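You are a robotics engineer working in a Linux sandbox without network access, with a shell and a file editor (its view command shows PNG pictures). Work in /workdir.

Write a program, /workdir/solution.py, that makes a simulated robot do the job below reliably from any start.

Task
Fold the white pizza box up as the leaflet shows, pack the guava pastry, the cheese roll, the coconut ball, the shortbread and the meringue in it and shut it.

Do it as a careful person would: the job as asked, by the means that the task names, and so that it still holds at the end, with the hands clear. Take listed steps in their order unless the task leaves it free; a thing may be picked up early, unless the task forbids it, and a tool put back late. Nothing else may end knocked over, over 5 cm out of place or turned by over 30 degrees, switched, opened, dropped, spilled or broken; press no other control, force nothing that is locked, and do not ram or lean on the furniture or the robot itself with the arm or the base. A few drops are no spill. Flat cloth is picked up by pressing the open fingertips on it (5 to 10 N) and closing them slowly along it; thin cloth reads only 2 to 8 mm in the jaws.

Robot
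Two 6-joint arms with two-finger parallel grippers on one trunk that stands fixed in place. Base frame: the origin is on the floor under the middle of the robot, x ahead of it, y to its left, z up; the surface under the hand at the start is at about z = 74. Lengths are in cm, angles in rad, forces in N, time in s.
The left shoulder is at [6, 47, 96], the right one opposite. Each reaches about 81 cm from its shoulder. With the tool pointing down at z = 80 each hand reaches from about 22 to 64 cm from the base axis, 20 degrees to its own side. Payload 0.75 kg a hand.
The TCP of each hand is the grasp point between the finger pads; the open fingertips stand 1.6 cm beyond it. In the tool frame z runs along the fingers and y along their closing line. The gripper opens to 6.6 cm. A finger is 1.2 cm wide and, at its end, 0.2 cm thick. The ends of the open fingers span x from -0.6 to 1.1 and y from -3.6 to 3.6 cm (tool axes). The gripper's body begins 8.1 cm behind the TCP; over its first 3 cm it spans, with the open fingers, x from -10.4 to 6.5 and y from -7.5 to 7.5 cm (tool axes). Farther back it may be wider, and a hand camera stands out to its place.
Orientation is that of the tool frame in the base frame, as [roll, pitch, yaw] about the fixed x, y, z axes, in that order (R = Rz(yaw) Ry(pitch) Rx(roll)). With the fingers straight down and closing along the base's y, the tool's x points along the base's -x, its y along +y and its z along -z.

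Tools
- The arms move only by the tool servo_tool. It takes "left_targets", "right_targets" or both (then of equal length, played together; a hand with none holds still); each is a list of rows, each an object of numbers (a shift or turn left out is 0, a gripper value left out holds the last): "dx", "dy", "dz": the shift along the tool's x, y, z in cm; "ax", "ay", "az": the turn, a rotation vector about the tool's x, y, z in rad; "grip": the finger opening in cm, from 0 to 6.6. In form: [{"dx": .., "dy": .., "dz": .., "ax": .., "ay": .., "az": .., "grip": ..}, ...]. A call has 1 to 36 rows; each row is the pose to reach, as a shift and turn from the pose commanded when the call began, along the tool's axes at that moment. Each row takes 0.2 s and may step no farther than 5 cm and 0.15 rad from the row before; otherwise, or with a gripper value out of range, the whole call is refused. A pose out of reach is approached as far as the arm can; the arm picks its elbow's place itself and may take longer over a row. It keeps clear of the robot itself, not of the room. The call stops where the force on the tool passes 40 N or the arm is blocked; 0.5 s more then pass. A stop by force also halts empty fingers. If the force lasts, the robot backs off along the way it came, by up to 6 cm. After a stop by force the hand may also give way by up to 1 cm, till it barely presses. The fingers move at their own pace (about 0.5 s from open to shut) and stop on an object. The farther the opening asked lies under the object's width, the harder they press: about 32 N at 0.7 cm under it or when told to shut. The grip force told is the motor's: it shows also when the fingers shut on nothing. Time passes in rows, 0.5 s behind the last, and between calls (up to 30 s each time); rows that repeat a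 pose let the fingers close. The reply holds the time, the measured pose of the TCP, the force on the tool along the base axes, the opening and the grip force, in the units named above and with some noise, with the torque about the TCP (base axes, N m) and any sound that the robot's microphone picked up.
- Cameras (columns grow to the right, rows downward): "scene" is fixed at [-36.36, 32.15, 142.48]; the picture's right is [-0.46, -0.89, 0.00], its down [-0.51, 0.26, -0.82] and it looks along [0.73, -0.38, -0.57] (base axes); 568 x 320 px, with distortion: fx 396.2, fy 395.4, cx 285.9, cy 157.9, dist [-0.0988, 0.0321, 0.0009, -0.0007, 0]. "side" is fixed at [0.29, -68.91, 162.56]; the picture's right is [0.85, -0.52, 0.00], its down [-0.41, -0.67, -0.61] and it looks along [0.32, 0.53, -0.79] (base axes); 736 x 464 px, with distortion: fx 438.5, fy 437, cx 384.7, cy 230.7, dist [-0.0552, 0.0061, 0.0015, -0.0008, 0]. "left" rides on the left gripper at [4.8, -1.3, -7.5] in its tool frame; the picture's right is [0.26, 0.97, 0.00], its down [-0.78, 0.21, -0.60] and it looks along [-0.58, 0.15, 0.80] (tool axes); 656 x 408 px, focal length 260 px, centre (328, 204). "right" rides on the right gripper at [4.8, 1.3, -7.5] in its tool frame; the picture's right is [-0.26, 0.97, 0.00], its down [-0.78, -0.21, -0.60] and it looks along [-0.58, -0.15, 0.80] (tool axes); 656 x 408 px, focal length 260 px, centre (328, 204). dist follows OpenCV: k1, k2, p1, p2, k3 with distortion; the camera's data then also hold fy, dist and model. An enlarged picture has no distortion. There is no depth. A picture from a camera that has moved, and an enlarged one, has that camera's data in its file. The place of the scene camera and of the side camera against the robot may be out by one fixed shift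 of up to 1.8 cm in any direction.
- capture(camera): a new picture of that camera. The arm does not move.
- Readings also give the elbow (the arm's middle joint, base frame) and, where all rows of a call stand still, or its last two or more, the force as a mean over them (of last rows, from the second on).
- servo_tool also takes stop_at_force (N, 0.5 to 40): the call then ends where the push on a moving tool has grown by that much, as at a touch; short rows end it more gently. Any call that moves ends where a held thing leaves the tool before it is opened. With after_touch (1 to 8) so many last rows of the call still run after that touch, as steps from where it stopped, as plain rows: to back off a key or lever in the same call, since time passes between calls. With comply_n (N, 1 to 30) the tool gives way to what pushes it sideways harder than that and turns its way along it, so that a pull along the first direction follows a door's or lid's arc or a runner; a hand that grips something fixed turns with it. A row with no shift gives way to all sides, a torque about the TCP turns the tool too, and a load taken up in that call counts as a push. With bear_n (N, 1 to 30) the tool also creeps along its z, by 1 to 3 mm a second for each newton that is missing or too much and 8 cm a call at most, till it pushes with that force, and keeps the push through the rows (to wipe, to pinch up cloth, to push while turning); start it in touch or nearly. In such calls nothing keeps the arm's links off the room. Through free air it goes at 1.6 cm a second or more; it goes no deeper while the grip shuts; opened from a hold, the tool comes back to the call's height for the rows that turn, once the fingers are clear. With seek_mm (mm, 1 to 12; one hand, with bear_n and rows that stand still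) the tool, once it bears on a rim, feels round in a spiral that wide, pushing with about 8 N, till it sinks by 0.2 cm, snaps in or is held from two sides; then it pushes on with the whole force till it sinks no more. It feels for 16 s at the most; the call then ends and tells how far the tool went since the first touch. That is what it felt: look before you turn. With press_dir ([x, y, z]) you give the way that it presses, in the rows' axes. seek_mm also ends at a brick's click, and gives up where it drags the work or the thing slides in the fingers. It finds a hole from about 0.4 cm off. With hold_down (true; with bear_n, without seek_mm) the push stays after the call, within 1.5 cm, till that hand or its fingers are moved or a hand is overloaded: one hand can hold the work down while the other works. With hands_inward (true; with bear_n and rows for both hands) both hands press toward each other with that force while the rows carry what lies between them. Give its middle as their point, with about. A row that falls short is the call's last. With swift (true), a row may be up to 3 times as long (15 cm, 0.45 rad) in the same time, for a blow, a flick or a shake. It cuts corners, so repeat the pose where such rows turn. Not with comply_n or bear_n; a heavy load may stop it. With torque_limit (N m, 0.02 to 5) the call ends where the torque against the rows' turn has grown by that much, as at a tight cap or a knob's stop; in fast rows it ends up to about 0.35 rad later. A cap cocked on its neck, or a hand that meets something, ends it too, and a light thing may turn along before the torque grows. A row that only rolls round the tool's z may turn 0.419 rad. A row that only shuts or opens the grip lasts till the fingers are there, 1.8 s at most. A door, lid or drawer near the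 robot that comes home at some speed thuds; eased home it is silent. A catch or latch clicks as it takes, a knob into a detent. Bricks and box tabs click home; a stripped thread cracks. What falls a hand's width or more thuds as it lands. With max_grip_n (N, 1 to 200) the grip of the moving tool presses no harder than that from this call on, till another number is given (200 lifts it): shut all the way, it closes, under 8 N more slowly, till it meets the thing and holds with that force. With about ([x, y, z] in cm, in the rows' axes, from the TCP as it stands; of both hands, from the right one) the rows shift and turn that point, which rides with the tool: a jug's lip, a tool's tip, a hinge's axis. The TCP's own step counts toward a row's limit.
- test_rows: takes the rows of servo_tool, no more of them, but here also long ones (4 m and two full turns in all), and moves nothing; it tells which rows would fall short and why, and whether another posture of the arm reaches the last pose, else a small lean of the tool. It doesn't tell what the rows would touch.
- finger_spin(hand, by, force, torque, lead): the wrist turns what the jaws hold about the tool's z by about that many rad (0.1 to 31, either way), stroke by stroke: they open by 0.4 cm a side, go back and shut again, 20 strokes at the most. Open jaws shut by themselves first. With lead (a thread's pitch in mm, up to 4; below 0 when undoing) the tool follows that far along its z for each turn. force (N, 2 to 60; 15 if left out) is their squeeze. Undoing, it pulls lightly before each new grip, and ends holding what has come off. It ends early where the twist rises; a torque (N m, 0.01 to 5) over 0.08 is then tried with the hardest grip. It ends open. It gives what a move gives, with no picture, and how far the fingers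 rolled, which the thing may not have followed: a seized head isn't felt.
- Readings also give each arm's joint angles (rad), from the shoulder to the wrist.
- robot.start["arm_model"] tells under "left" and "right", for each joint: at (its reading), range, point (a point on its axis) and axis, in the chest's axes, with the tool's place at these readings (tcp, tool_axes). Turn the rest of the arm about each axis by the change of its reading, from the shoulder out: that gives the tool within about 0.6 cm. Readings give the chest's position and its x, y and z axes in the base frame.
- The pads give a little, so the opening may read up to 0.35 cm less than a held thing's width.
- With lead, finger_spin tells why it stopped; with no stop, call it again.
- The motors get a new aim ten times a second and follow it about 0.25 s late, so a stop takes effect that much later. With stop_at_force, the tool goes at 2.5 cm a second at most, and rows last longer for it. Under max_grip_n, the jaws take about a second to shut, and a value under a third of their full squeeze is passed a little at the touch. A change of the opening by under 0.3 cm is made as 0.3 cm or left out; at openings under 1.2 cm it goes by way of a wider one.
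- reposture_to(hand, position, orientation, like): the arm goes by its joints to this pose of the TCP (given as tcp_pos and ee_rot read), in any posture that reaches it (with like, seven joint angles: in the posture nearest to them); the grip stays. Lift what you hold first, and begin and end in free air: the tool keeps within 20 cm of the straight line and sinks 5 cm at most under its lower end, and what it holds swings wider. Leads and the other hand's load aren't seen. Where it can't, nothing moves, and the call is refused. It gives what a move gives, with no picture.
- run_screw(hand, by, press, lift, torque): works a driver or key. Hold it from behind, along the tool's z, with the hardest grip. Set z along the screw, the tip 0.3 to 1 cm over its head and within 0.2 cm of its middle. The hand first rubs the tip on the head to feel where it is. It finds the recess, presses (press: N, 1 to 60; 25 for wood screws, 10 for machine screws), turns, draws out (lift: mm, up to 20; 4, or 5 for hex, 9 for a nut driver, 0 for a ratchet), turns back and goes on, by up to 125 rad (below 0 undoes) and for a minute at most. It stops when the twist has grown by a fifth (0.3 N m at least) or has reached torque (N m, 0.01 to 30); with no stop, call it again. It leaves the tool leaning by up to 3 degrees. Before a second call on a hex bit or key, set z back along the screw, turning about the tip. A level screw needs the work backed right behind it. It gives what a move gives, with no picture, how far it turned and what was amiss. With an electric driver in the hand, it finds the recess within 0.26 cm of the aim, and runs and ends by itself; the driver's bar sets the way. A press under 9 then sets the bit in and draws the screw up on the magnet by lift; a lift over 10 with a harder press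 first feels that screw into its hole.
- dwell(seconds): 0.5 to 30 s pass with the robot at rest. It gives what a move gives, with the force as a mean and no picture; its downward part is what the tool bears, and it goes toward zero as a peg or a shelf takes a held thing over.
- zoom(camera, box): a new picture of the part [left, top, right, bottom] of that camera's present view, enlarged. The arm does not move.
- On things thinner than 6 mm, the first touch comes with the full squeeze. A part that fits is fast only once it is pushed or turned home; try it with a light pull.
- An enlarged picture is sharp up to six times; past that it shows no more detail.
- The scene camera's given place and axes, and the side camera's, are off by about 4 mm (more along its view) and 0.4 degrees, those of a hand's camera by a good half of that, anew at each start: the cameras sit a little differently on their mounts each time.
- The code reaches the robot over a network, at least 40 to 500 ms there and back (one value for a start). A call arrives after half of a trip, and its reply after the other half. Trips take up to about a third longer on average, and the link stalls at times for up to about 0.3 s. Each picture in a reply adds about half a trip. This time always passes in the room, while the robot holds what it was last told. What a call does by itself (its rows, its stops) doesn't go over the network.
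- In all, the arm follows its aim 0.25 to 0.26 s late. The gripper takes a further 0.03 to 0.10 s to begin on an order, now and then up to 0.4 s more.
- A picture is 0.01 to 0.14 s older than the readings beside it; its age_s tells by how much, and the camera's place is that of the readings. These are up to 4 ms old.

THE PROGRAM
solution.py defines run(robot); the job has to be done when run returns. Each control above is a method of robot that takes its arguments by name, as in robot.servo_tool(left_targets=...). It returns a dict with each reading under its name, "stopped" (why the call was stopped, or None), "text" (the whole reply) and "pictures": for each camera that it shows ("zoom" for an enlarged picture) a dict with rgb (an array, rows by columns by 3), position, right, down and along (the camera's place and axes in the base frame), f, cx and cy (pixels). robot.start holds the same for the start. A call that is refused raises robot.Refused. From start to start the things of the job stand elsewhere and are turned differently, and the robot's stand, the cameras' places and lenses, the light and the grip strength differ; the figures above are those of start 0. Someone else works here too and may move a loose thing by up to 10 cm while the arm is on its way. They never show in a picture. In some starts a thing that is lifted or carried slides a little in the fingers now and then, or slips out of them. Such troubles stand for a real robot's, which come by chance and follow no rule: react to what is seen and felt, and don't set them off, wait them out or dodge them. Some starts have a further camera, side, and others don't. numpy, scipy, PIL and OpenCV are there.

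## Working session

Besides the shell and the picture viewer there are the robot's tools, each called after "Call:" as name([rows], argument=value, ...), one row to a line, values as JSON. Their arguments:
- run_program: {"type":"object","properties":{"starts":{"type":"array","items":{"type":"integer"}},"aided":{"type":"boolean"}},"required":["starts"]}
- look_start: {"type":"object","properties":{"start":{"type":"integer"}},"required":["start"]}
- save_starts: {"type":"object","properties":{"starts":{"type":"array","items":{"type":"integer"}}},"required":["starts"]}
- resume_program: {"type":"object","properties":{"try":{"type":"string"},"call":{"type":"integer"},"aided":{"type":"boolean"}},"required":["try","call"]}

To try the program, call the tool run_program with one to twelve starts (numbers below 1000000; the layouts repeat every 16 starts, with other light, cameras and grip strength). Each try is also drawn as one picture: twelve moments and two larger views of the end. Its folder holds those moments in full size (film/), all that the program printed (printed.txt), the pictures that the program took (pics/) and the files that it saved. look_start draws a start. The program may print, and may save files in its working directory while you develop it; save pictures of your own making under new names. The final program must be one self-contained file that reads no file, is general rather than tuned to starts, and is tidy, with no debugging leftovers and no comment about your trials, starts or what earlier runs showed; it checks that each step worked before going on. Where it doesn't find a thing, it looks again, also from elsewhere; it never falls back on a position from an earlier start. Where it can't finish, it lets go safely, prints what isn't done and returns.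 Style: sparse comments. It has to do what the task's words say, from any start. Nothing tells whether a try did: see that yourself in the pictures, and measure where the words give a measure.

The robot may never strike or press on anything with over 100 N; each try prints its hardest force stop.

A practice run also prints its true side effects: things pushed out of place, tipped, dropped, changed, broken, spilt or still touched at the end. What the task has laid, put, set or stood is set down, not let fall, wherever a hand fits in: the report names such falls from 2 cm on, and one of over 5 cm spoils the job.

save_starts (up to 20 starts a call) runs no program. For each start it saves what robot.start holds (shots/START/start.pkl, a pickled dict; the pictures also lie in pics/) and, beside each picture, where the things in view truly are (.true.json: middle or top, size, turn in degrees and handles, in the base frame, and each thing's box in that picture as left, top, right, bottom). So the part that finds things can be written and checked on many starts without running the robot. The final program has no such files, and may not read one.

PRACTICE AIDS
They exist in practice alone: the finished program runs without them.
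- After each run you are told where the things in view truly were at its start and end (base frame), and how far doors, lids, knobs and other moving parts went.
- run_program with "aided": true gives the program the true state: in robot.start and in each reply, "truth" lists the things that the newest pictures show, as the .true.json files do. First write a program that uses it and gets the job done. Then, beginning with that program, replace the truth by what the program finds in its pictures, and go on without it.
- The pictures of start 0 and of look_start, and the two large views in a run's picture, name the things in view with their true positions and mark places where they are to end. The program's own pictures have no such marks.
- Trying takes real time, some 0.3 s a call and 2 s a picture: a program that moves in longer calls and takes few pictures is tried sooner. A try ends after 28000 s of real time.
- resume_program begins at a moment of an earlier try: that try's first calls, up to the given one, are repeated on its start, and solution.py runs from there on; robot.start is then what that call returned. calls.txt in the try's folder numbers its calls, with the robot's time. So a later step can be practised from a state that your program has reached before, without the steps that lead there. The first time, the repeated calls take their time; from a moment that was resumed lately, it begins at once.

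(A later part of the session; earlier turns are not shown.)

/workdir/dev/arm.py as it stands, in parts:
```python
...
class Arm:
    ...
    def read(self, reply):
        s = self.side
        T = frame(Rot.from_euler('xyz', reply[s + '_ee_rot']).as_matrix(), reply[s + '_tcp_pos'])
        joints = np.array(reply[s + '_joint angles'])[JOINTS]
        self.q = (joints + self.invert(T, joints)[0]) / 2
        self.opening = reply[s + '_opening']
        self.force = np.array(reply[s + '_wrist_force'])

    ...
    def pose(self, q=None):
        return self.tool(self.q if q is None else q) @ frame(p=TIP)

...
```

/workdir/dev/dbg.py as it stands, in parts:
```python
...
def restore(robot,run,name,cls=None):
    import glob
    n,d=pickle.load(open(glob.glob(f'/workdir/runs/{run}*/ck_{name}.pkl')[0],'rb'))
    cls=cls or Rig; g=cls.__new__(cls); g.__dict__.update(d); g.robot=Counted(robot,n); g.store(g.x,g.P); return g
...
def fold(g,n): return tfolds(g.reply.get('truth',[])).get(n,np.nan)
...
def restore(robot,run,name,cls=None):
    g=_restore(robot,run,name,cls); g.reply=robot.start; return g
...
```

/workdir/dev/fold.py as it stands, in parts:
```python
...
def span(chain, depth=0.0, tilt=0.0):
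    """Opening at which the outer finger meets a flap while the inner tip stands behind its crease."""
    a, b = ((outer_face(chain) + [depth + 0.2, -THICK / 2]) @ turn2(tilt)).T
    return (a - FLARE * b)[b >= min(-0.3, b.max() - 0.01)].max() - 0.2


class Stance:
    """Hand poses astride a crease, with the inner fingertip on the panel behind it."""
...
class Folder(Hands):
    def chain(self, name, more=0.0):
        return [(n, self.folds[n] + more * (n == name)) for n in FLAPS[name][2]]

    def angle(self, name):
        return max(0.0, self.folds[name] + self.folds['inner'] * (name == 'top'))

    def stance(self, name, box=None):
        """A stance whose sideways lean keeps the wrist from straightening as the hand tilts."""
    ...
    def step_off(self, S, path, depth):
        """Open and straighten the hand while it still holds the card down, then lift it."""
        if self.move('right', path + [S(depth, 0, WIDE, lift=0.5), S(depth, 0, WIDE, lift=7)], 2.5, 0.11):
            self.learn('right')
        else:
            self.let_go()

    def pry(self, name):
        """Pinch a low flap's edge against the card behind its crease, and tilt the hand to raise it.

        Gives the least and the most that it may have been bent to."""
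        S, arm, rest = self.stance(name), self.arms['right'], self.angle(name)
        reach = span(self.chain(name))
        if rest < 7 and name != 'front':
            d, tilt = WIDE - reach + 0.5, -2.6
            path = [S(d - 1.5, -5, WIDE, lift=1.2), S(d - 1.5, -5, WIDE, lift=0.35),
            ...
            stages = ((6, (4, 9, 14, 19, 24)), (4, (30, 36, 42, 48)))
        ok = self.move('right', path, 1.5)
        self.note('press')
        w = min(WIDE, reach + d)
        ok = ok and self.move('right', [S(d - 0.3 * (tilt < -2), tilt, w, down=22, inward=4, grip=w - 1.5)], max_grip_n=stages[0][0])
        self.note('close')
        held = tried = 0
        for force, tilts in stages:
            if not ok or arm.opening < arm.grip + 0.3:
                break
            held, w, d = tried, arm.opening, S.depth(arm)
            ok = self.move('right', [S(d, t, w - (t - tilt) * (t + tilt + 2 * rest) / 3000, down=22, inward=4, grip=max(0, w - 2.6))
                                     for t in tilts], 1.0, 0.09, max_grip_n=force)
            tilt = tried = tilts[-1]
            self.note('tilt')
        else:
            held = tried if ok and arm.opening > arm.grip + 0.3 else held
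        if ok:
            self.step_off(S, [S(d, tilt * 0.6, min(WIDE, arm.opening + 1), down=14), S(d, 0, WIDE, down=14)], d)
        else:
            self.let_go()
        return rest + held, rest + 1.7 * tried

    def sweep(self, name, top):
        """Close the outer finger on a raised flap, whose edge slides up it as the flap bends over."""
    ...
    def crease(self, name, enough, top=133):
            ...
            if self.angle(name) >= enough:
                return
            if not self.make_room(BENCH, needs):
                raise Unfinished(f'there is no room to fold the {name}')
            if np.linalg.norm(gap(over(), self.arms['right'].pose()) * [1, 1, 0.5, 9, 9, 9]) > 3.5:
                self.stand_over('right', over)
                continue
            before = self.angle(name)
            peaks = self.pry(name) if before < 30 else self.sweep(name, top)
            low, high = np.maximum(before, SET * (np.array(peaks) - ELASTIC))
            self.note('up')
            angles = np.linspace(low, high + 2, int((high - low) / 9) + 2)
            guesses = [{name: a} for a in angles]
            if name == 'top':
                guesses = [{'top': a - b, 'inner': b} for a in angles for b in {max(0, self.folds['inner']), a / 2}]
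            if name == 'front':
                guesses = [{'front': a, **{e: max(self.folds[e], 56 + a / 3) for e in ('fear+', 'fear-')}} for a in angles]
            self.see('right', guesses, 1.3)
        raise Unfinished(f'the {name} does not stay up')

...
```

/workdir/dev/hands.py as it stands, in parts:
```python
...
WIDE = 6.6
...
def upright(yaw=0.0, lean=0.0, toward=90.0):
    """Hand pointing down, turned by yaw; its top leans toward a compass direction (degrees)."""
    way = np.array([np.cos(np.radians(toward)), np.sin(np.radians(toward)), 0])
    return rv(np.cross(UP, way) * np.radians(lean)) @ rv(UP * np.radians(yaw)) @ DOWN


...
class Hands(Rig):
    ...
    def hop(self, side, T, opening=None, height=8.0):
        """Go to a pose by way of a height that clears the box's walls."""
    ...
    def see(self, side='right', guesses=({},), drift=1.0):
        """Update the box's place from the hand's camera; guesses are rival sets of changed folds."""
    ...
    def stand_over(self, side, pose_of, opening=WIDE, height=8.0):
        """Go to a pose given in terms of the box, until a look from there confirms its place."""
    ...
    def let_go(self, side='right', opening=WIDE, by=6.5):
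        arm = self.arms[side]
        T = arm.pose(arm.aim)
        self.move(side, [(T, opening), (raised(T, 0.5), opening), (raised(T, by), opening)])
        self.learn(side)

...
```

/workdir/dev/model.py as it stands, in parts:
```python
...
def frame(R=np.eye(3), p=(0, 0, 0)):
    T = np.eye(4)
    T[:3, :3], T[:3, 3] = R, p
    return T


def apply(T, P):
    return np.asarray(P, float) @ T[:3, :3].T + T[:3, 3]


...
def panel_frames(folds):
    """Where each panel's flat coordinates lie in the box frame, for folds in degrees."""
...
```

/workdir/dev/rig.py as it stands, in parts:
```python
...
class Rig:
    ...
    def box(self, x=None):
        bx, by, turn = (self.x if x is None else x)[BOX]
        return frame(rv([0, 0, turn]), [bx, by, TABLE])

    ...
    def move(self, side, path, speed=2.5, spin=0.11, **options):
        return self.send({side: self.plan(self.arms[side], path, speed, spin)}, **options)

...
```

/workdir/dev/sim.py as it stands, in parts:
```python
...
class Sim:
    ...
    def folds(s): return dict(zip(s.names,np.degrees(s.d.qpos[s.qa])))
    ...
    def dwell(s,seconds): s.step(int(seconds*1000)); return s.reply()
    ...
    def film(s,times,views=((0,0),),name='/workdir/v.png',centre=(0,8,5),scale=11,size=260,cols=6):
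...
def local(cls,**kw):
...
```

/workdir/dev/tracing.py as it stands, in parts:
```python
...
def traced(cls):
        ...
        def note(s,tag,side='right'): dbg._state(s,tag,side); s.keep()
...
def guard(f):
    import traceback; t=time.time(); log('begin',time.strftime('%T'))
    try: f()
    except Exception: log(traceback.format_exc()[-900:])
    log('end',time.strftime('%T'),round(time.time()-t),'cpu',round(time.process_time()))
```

```bash
cd /workdir; cut -c1-250 runs/033_start8/log.txt
```

```text
begin 08:55:23
sweep 4.3 3.4 #41 t98 r (6.7 -0.2 0.4) (8.7 -0.2 2.5) e(-0.1 -0.2 -0.2) F(6 1 17) w2.92/0 box(35.7 -29.3 -1.0 0.0 0.0) side+=137 fear+=-6 bear+=-6
148       #42 t100 r (5.7 0.0 0.8) (8.3 -0.0 2.2) e(0.0 -0.0 0.0) F(2 -1 6) w3.04/4 box(35.1 -29.3 0.0 0.0 0.0) side+=137 fear+=-2 bear+=-2
156       #43 t102 r (5.3 0.0 1.1) (8.2 -0.0 2.1) e(0.2 0.0 0.3) F(2 -1 10) w3.04/4 box(35.1 -29.3 0.0 0.0 0.0) side+=139 fear+=-6 bear+=-6
164       #44 t104 r (5.4 0.1 1.3) (8.4 0.1 1.8) e(0.5 0.1 0.5) F(-1 -4 22) w3.01/3 box(35.1 -29.3 0.0 0.0 0.0) side+=142 fear+=-10 bear+=-10
172       #45 t105 r (5.5 0.2 1.5) (8.5 0.1 1.6) e(0.7 0.1 0.8) F(-1 -2 24) w2.97/2 box(35.0 -29.3 0.0 0.0 0.0) side+=144 fear+=-15 bear+=-16
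178       #46 t107 r (5.7 0.2 1.4) (8.6 0.2 1.5) e(0.9 0.2 1.1) F(1 -2 28) w2.93/1 box(35.0 -29.3 0.0 0.0 0.0) side+=145 fear+=-18 bear+=-19
up        #48 t117 r (6.8 0.1 7.5) (13.4 0.1 7.5) e(-0.1 0.1 0.2) F(0 2 -4) w6.59/0 box(31.8 -29.6 3.0 0.0 0.0) side+=85 bear+=-6 fear+=-6
   NO r #49 n29 s0.12 u1 at(34.3 -28.6 -0.2) off(2.5 1.0 -3.2) side+=88!85 fear+=0!-6 bear+=0!-6
   NO r #49 n29 s0.12 u1 at(34.3 -28.6 -0.2) off(2.5 1.0 -3.2) side+=88!85 fear+=0!-6 bear+=0!-6
   NO r #49 n43 s0.58 u2 at(30.2 -28.5 1.2) off(-1.6 1.1 -1.8) side+=70!85 fear+=0!-6 bear+=0!-6
   ok r #51 n294 s0.79 u6 at(30.7 -29.0 3.8) off(-1.1 0.6 0.8) side+=84 fear+=0!-6 bear+=0!-6
end 08:56:34 72 cpu 4
```

```bash
cd /workdir; cat > exp/hold.py <<'EOF'
from fold import *
class Hold(Folder):
    def hold(self,name,top,secs):
        self.stand_over('right',lambda:self.stance(name)(3,0,WIDE,lift=7)[0])
        S, rest = self.stance(name), self.angle(name)
        d = min(3.6, WIDE - 0.5 - span(self.chain(name)))
        def at(angle, slack=0.0, **push):
            tilt = np.clip(angle - 80, 0, 48)
            return S(d, tilt, np.clip(span(self.chain(name, angle - rest), d, tilt) + slack, 0, WIDE), **push)
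        ok = self.move('right', [S(d, 0, WIDE, lift=1.2), S(d, 0, WIDE, lift=0.1), S(d, 0, WIDE, down=19, inward=3)]
                       + [at(a, down=20, inward=4) for a in np.linspace(rest, top, 8)], 2, 0.11, max_grip_n=12)
        self.note(f'sweep {top}')
        if secs: self.reply=self.robot.dwell(seconds=secs); self.note(f'held {secs}')
        self.step_off(S, [at(a, 0.2, down=15) for a in np.linspace(top, 85, 4)[1:]] + [S(d, 0, WIDE, down=12)], d)
        self.note('up')
        self.see('right',[{name:a} for a in (70,80,88)])
EOF
cat > solution.py <<'EOF'
import sys; sys.path[:0]=['/workdir/dev','/workdir/exp']
from tracing import *
from hold import *
def run(robot):
    g=restore(robot,'029_start8','40',traced(Hold))
    def go():
        g.hold('side+',125,0)
        g.hold('side+',125,15)
        g.reply=g.robot.dwell(seconds=15); g.note('waited')
        g.hold('side+',132,0)
        g.hold('side+',132,25)
        g.reply=g.robot.dwell(seconds=15); g.note('waited')
    guard(go)
EOF
```

```text
(no output)
```

Call:
resume_program(try="029_start8", call=40, aided=true)

```text
start 8: the program ran to its end; ended at 221 s after 24 calls; force stops 0; side effects: none; picture: runs/034_start8/film.png
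truly, at the start (base frame, cm): white pizza box middle [43.4, -13.2, 74.1], turned -178.0 degrees; guava pastry middle [43.5, 31.8, 75.4], turned 164.0 degrees; white pizza box inside top [43.4, -13.4, 74.3], turned -178.0 degrees; cheese roll middle [35.3, 33.9, 75.5], turned 164.0 degrees; coconut ball middle [40.5, 23.6, 75.8], turned 159.0 degrees; shortbread middle [31.5, 23.7, 75.3], turned 159.0 degrees; meringue middle [37.4, 15.5, 75.9], turned 161.0 degrees; white pizza box right front ear middle [29.4, -1.5, 74.1], turned to -0.0 degrees (shut 90.0, open 0.0); white pizza box front wall middle [43.0, -1.1, 74.1], turned to -0.0 degrees (shut 90.0, open 0.0); white pizza box right side middle [29.9, -13.7, 74.1], turned to 0.0 degrees (shut 90.0, open 0.0); white pizza box wall top middle [42.9, 1.6, 74.1], turned to -0.0 degrees (shut 90.0, open 0.0); white pizza box inner wall middle [42.8, 4.3, 74.1], turned to 0.0 degrees (shut 90.0, open 0.0); white pizza box right back ear middle [30.3, -25.7, 74.1], turned to 0.0 degrees (shut 90.0, open 0.0); white pizza box back wall middle [43.9, -25.3, 74.1], turned to -0.0 degrees (shut 90.0, open 0.0); white pizza box left front ear middle [56.5, -0.5, 74.1], turned to -0.0 degrees (shut 90.0, open 0.0); white pizza box left side middle [57.0, -12.7, 74.1], turned to 0.0 degrees (shut 90.0, open 0.0)
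truly, at the end (base frame, cm): white pizza box middle [33.8, -29.1, 74.1], turned 179.0 degrees; guava pastry middle [43.5, 31.8, 75.4], turned 164.0 degrees; white pizza box inside top [33.8, -29.2, 74.3], turned 179.0 degrees; cheese roll middle [35.3, 33.9, 75.5], turned 164.0 degrees; coconut ball middle [40.5, 23.6, 75.8], turned 159.0 degrees; shortbread middle [31.5, 23.7, 75.3], turned 159.0 degrees; meringue middle [37.4, 15.5, 75.9], turned 161.0 degrees; white pizza box left side middle [45.4, -29.3, 76.5], turned to 80.2 degrees (shut 90.0, open 0.0); white pizza box left front ear middle [45.7, -17.1, 76.5], turned to -1.2 degrees (shut 90.0, open 0.0); white pizza box left back ear middle [45.2, -41.3, 76.5], turned to -1.2 degrees (shut 90.0, open 0.0); white pizza box front wall middle [34.1, -17.0, 74.2], turned to 0.1 degrees (shut 90.0, open 0.0); white pizza box back wall middle [33.6, -41.1, 74.2], turned to 0.0 degrees (shut 90.0, open 0.0); white pizza box wall top middle [34.1, -14.3, 74.2], turned to -0.0 degrees (shut 90.0, open 0.0); white pizza box inner wall middle [34.2, -11.6, 74.2], turned to -0.0 degrees (shut 90.0, open 0.0); white pizza box left lid wing middle [46.0, -53.3, 74.2], turned to 0.1 degrees (shut 90.0, open 0.0); white pizza box right side middle [20.3, -28.8, 74.2], turned to 0.2 degrees (shut 90.0, open 0.0)
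truly, parts that move: white pizza box right front ear turns from 90 (shut) to 0 (open) degrees: -0 at the start, -0 to 0.2 on the way, 0.2 at the end; white pizza box front wall turns from 90 (shut) to 0 (open) degrees: -0 at the start, -0 to 0.1 on the way, 0.1 at the end; white pizza box right side turns from 90 (shut) to 0 (open) degrees: 0 at the start, 0 to 0.2 on the way, 0.2 at the end; white pizza box wall top turns from 90 (shut) to 0 (open) degrees: -0 at the start, -0 to -0 on the way, -0 at the end; white pizza box inner wall turns from 90 (shut) to 0 (open) degrees: 0 at the start, 0 to 0 on the way, -0 at the end; white pizza box right back ear turns from 90 (shut) to 0 (open) degrees: 0 at the start, 0 to 0 on the way, 0 at the end; white pizza box back wall turns from 90 (shut) to 0 (open) degrees: -0 at the start, -0 to 0.1 on the way, 0 at the end; white pizza box left front ear turns from 90 (shut) to 0 (open) degrees: -0 at the start, -4.1 to -0 on the way, -1.2 at the end
```

```bash
cd /workdir; grep -v '^   ' runs/034_start8/log.txt | cut -c1-200
```

```text
begin 08:57:29
sweep 125 #43 t99 r (6.9 -0.2 0.3) (9.1 -0.2 2.5) e(-0.6 -0.2 -0.3) F(-0 -1 23) w3.05/0 box(35.6 -29.3 -1.0 0.0 0.0) side+=132
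up        #44 t105 r (7.5 0.0 7.4) (14.1 0.0 7.4) e(-0.1 0.0 0.1) F(0 1 -4) w6.60/0 box(35.3 -29.3 -1.0 0.1 0.0) side+=73
sweep 125 #48 t113 r (6.9 -0.1 0.3) (9.1 -0.2 2.6) e(-0.6 -0.1 -0.2) F(-2 -1 25) w3.13/0 box(35.0 -29.3 -1.0 0.0 0.0) side+=130
held 15   #49 t129 r (6.9 -0.1 0.3) (9.1 -0.2 2.6) e(-0.6 -0.1 -0.2) F(-2 -1 25) w3.13/0 box(35.0 -29.3 -1.0 0.0 0.0) side+=131
up        #50 t134 r (7.5 0.2 7.3) (14.1 0.2 7.3) e(-0.1 0.2 0.0) F(-0 1 -4) w6.60/0 box(34.7 -29.2 -1.0 0.0 0.0) side+=75
waited    #52 t151 r (7.9 0.1 7.3) (14.5 0.1 7.3) e(-0.1 0.2 0.0) F(-0 1 -4) w6.60/0 box(34.7 -29.2 -1.0 0.0 0.0) side+=75
sweep 132 #55 t159 r (6.9 -0.2 0.3) (8.7 -0.2 2.2) e(-0.6 -0.2 -0.3) F(-1 -2 24) w2.62/0 box(34.4 -29.2 -1.0 0.0 0.0) side+=136 fear+=-4 bear+=-4
up        #56 t164 r (7.5 -0.2 7.4) (14.1 -0.2 7.3) e(-0.0 -0.2 0.1) F(0 1 -4) w6.58/0 box(34.2 -29.1 -1.0 0.0 0.0) side+=77
sweep 132 #60 t173 r (7.2 -0.1 0.3) (8.9 -0.1 2.3) e(-0.3 -0.1 -0.2) F(0 -1 24) w2.63/0 box(34.1 -29.1 -1.0 0.0 0.0) side+=136 fear+=-4 bear+=-4
held 25   #61 t199 r (7.2 -0.1 0.3) (8.9 -0.1 2.3) e(-0.3 -0.1 -0.2) F(0 -1 24) w2.63/0 box(34.1 -29.1 -1.0 0.0 0.0) side+=136 fear+=-4 bear+=-4
up        #62 t204 r (7.5 0.0 7.1) (14.1 0.0 7.1) e(-0.0 0.0 -0.2) F(1 1 -3) w6.60/0 box(33.8 -29.1 -1.0 0.0 0.0) side+=80
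waited    #64 t221 r (7.9 -0.0 7.1) (14.5 0.0 7.1) e(-0.0 0.0 -0.2) F(1 1 -3) w6.60/0 box(33.8 -29.1 -1.0 0.0 0.0) side+=80
end 09:01:12 222 cpu 3
```

```bash
cd /workdir
python - <<'EOF'
s=open('/workdir/dev/fold.py').read()
s=s.replace("""        d = min(3.6, WIDE - 0.5 - span(self.chain(name)))

        def at(angle, slack=0.0, **push):
            tilt = np.clip(angle - 80, 0, 48) if name != 'front' else np.clip(angle - 45, 0, 42)
""","""        d = min(4.2 if top > 140 else 3.6, WIDE - 0.5 - span(self.chain(name)))

        def at(angle, slack=0.0, **push):
            tilt = np.clip(angle - 80, 0, 48)
""")
s=s.replace("""        ok = self.move('right', [S(d, 0, WIDE, lift=1.2), S(d, 0, WIDE, lift=0.1), S(d, 0, WIDE, down=19, inward=3)]
                       + [at(a, down=20, inward=4) for a in angles], 2, 0.11, max_grip_n=12)
        self.note(f'sweep {d:.1f} {top:.0f}')
        if ok:
            self.step_off(S, [at(a, 0.2, down=15) for a in np.linspace(top, top - 50, 4)[1:]] + [S(d, 0, WIDE, down=12)], d)
        else:
            self.let_go()
        return top - 30, top + 5
""","""        self.move('right', [S(d, 0, WIDE, lift=1.2), S(d, 0, WIDE, lift=0.1), S(d, 0, WIDE, down=19, inward=3)]
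                  + [at(a, down=21, inward=4) for a in angles] + [at(top, down=23, inward=4)] * 8 * (top > 140), 2, 0.11, max_grip_n=13)
        self.note(f'sweep {d:.1f} {top:.0f}')
        self.step_off(S, [at(a, 0.2, down=15) for a in np.linspace(min(top, 145), 85, 5)[1:]] + [S(d, 0, WIDE, down=12)], d)
        return top - 30, top + 10
""")
s=s.replace("def pry(self, name):","def pry(self, name, most=48):")
s=s.replace("""            if not ok or arm.opening < arm.grip + 0.3:
                break
""","""            tilts = [t for t in tilts if t <= most]
            if not ok or not tilts or arm.opening < arm.grip + 0.3:
                break
""")
s=s.replace("""        if ok:
            self.step_off(S, [S(d, tilt * 0.6, min(WIDE, arm.opening + 1), down=14), S(d, 0, WIDE, down=14)], d)
        else:
            self.let_go()
""","""        self.step_off(S, [S(d, tilt * 0.6, min(WIDE, arm.opening + 1), down=14), S(d, 0, WIDE, down=14)], d)
""")
s=s.replace("peaks = self.pry(name) if before < 30 else self.sweep(name, top)","""if name == 'front':
                peaks = self.pry(name, 48 if before < 15 else 36)
            else:
                peaks = self.pry(name) if before < 30 else self.sweep(name, min(top, 133 + 30 * (before > 60)))""")
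open('/workdir/dev/fold.py','w').write(s)
EOF
cat > dev/roll.py <<'EOF'
from fold import *

GRASP, PRESS = 2.5, -7.0


class Roller(Folder):
    def poke(self, box, fold, clear=0.0, force=0.0, extra=0.0):
        """The left hand's shut tips on the inner wall, with the front wall upright and the rest folded this far."""
        top = min(fold, 95)
        F = panel_frames({'front': 90, 'top': top, 'inner': fold - top})['inner']
        normal = -F[:3, 2]
        R = upright(-90, np.interp(fold, [60, 135], [42, 28]) + extra, np.interp(fold, [60, 135], [115, 128]))
        off = THICK / 2 + abs(normal @ R[:, :2]) @ [0.5, 0.2] + clear
        T = frame(R, apply(F, [PRESS, 18.9, 0]) + off * normal)
        return box @ T, 0.0, np.r_[box[:3, :3] @ (-force * normal), 0, 0, 0]

    def roll_in(self):
        B, rest, arm = self.box(), self.folds['front'], self.arms['right']
        S = Stance(B, (GRASP, 9.65), (0, 1))
        d = min(2.6, WIDE - 0.45 - span(self.chain('front')))

        def hold(depth, tilt, front=91.0, **more):
            return S(depth, tilt, min(WIDE, span([('front', front), ('top', 70)], depth, tilt)), **more)

        rise = np.linspace(rest, 91, 9)
        self.move('right', [S(d, 0, WIDE, lift=1.2), S(d, 0, WIDE, lift=0.1), S(d, 0, WIDE, down=19, inward=3)]
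                  + [hold(d, np.interp(a, [rest, max(55, rest + 1), 80], [0, max(0, 55 - rest) * 0.7, 3]), a, down=20, inward=4) for a in rise], 2, max_grip_n=15)
        self.note('raised')
        self.move('right', [hold(d, t, down=20, inward=4) for t in (10, 20, 30, 40, 47)], 2, 0.09)
        self.note('tilted')
        self.move('left', [self.poke(B, 45, 3), self.poke(B, 45, 1)], 2.5)
        self.note('near', 'left')
        for a, b, force in ((45, 70, 2), (70, 85, 4), (85, 100, 5), (100, 120, 7)):
            self.move('left', [self.poke(B, f, force=force) for f in np.linspace(a, b, 4)[1:]], 0.6)
            self.note(f'poke {b}', 'left')
        self.move('right', [hold(d, 47, lift=0.4)] + [hold(*p, lift=0.5) for p in ((3.4, 40), (4.2, 30), (4.9, 15), (5.3, 0))], 1.5, 0.09)
        self.note('regrasp')
        self.move('left', [self.poke(B, f, force=7) for f in (130, 140)], 0.6)
        self.note('poke 140', 'left')
        self.move('right', [hold(k, 0, lift=0.6) for k in (4.5, 3.8, 3.1, 2.4)], 0.4, max_grip_n=200)
        self.note('closing')
        T = self.arms['left'].pose(self.arms['left'].aim)
        self.move('left', [(T @ frame(p=[-0.5, 0, -by]), 0) for by in (1, 8)])
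        self.move('right', [hold(k, t, lift=0.6) for k, t in ((1.8, 2), (1.2, 4), (0.9, 6))], 0.4)
        self.note('closed')
        self.move('right', [hold(0.9, 6, lift=0.6, grip=0)] * 4, 0.4)
        self.note('squeezed')
        self.move('right', [S(1.2, 0, 1.8, lift=0.8), S(2, 0, 3.5, lift=1), S(2, 0, 3.5, lift=8)], 2)
        self.note('free')
EOF
cat > exp/t8.py <<'EOF'
import sys; sys.path[:0]=['/workdir/dev']
import dbg,sim,time
from tracing import *
from roll import *
s,g=sim.local(traced(Roller),box=(37,-24,0),rest={'side+':82,'side-':82,'fear+':65,'fear-':65,'bear+':62,'bear-':62,'front':35,'top':76},peaks={'side+':160,'side-':160,'top':150})
g.hop('left',g.poke(g.box(),45,8)[0],0,18)
g.stand_over('right',lambda:Stance(g.box(),(GRASP,9.65),(0,1))(2.2,0,WIDE,lift=9)[0],height=11); T0=s.d.time
g.roll_in(); print(s.touch)
s.film(list(np.linspace(T0+2,s.d.time,24)),centre=(0,8,7),scale=11,size=260,cols=6)
EOF
cd exp; python t8.py | cut -c1-200
```

```text
raised    #3 t7 r (3.3 15.4 13.0) (3.8 8.9 12.4) e(0.0 0.0 0.0) F(-8 -11 11) w6.52/0 box(37.0 -24.0 0.0 0.0 0.0) front=27 top=76 side+=69 side-=69 fear+=54 fear-=54 bear+=61 bear-=61 force limit
tilted    #4 t7 r (3.4 13.8 12.3) (3.5 11.6 12.0) e(0.0 0.0 0.0) F(-8 -11 12) w2.18/0 box(37.0 -24.0 0.0 0.0 0.0) front=27 top=76 side+=69 side-=69 fear+=54 fear-=54 bear+=61 bear-=61 force limit
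near      #5 t9 l (-3.6 10.0 6.4) (-3.6 10.0 6.4) e(3.4 2.6 -2.5) F(-5 31 -6) w0.00/0 box(36.6 -24.4 0.8 0.0 0.0) front=33 top=98 inner=5 side+=72 side-=72 fear+=75 fear-=75 bear+=61 bear-=61
poke 70   #6 t10 l (-2.8 8.4 5.5) (-2.8 8.4 5.5) e(0.0 0.0 0.0) F(1 -4 0) w-0.01/0 box(37.2 -25.0 -0.1 0.0 0.0) front=35 top=110 inner=7 side+=82 side-=82 fear+=97 fear-=97 bear+=61 bear-=61 force lim
poke 85   #7 t12 l (-2.5 8.3 5.2) (-2.5 8.3 5.2) e(0.0 0.0 0.0) F(-1 -0 -0) w-0.01/0 box(37.4 -25.2 -0.4 0.0 0.0) front=33 top=115 inner=7 side+=85 side-=85 fear+=100 fear-=100 bear+=61 bear-=61 force
poke 100  #8 t13 l (-2.5 8.4 5.1) (-2.5 8.4 5.1) e(0.0 0.0 0.0) F(-0 -1 0) w-0.02/0 box(37.4 -25.2 -0.4 0.0 0.0) front=31 top=115 inner=7 side+=85 side-=86 fear+=99 fear-=99 bear+=61 bear-=61 force liTraceback (most recent call last):
  File "/workdir/exp/t8.py", line 8, in <module>
    g.roll_in(); print(s.touch)
    ~~~~~~~~~^^
  File "/workdir/dev/roll.py", line 34, in roll_in
    self.move('left', [self.poke(B, f, force=force) for f in np.linspace(a, b, 4)[1:]], 0.6)
    ~~~~~~~~~^^^^^^^^^^^^^^^^^^^^^^^^^^^^^^^^^^^^^^^^^^^^^^^^^^^^^^^^^^^^^^^^^^^^^^^^^^^^^^^
  File "/workdir/dev/rig.py", line 256, in move
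    return self.send({side: self.plan(self.arms[side], path, speed, spin)}, **options)
                            ~~~~~~~~~^^^^^^^^^^^^^^^^^^^^^^^^^^^^^^^^^^^^
  File "/workdir/dev/rig.py", line 218, in plan
    raise OutOfReach(f'{arm.side} hand: {T[:3, 3].round(1)}')
rig.OutOfReach: left hand: [ 30.  -18.6  77.5]
```

```bash
cd /workdir; ls dev exp runs | head -120; wc -l dev/*.py
```

```text
dev:
__pycache__
an1.py
an2.py
an3.py
an4.py
arm.py
base0.py
dbg.py
fingerfit.py
fit0.py
fold.py
hands.py
last.sh
lay.py
model.py
mosaic.npy
rig.py
roll.py
scene.py
sheet.py
sim.py
tracing.py
util.py

exp:
__pycache__
crush.py
ear.py
find.py
hold.py
ideal.py
pry2.py
reach.py
roll.py
roll2.py
roll3.py
roll4.py
t1.py
t2.py
t3.py
t4.py
t5.py
t6.py
t7.py
t8.py

runs:
002_start2
003_start6
004_start14
005_start11
005_start4
006_start1
007_start11
008_start11
009_start11
010_start11
011_start11
012_start11
013_start11
014_start11
015_start11
016_start11
017_start11
018_start11
019_start11
020_start11
021_start11
022_start11
023_start11
024_start11
025_start11
026_start11
027_start11
028_start16
028_start19
028_start29
028_start30
029_start11
029_start13
029_start8
030_start10
030_start11
030_start15
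030_start6
031_start8
032_start8
033_start8
034_start8
   20 dev/an1.py
   38 dev/an2.py
   19 dev/an3.py
    9 dev/an4.py
  116 dev/arm.py
   29 dev/base0.py
  112 dev/dbg.py
   42 dev/fingerfit.py
   37 dev/fit0.py
  210 dev/fold.py
  228 dev/hands.py
   20 dev/lay.py
  192 dev/model.py
  296 dev/rig.py
   49 dev/roll.py
   49 dev/scene.py
   16 dev/sheet.py
  139 dev/sim.py
   23 dev/tracing.py
   29 dev/util.py
 1673 total
```

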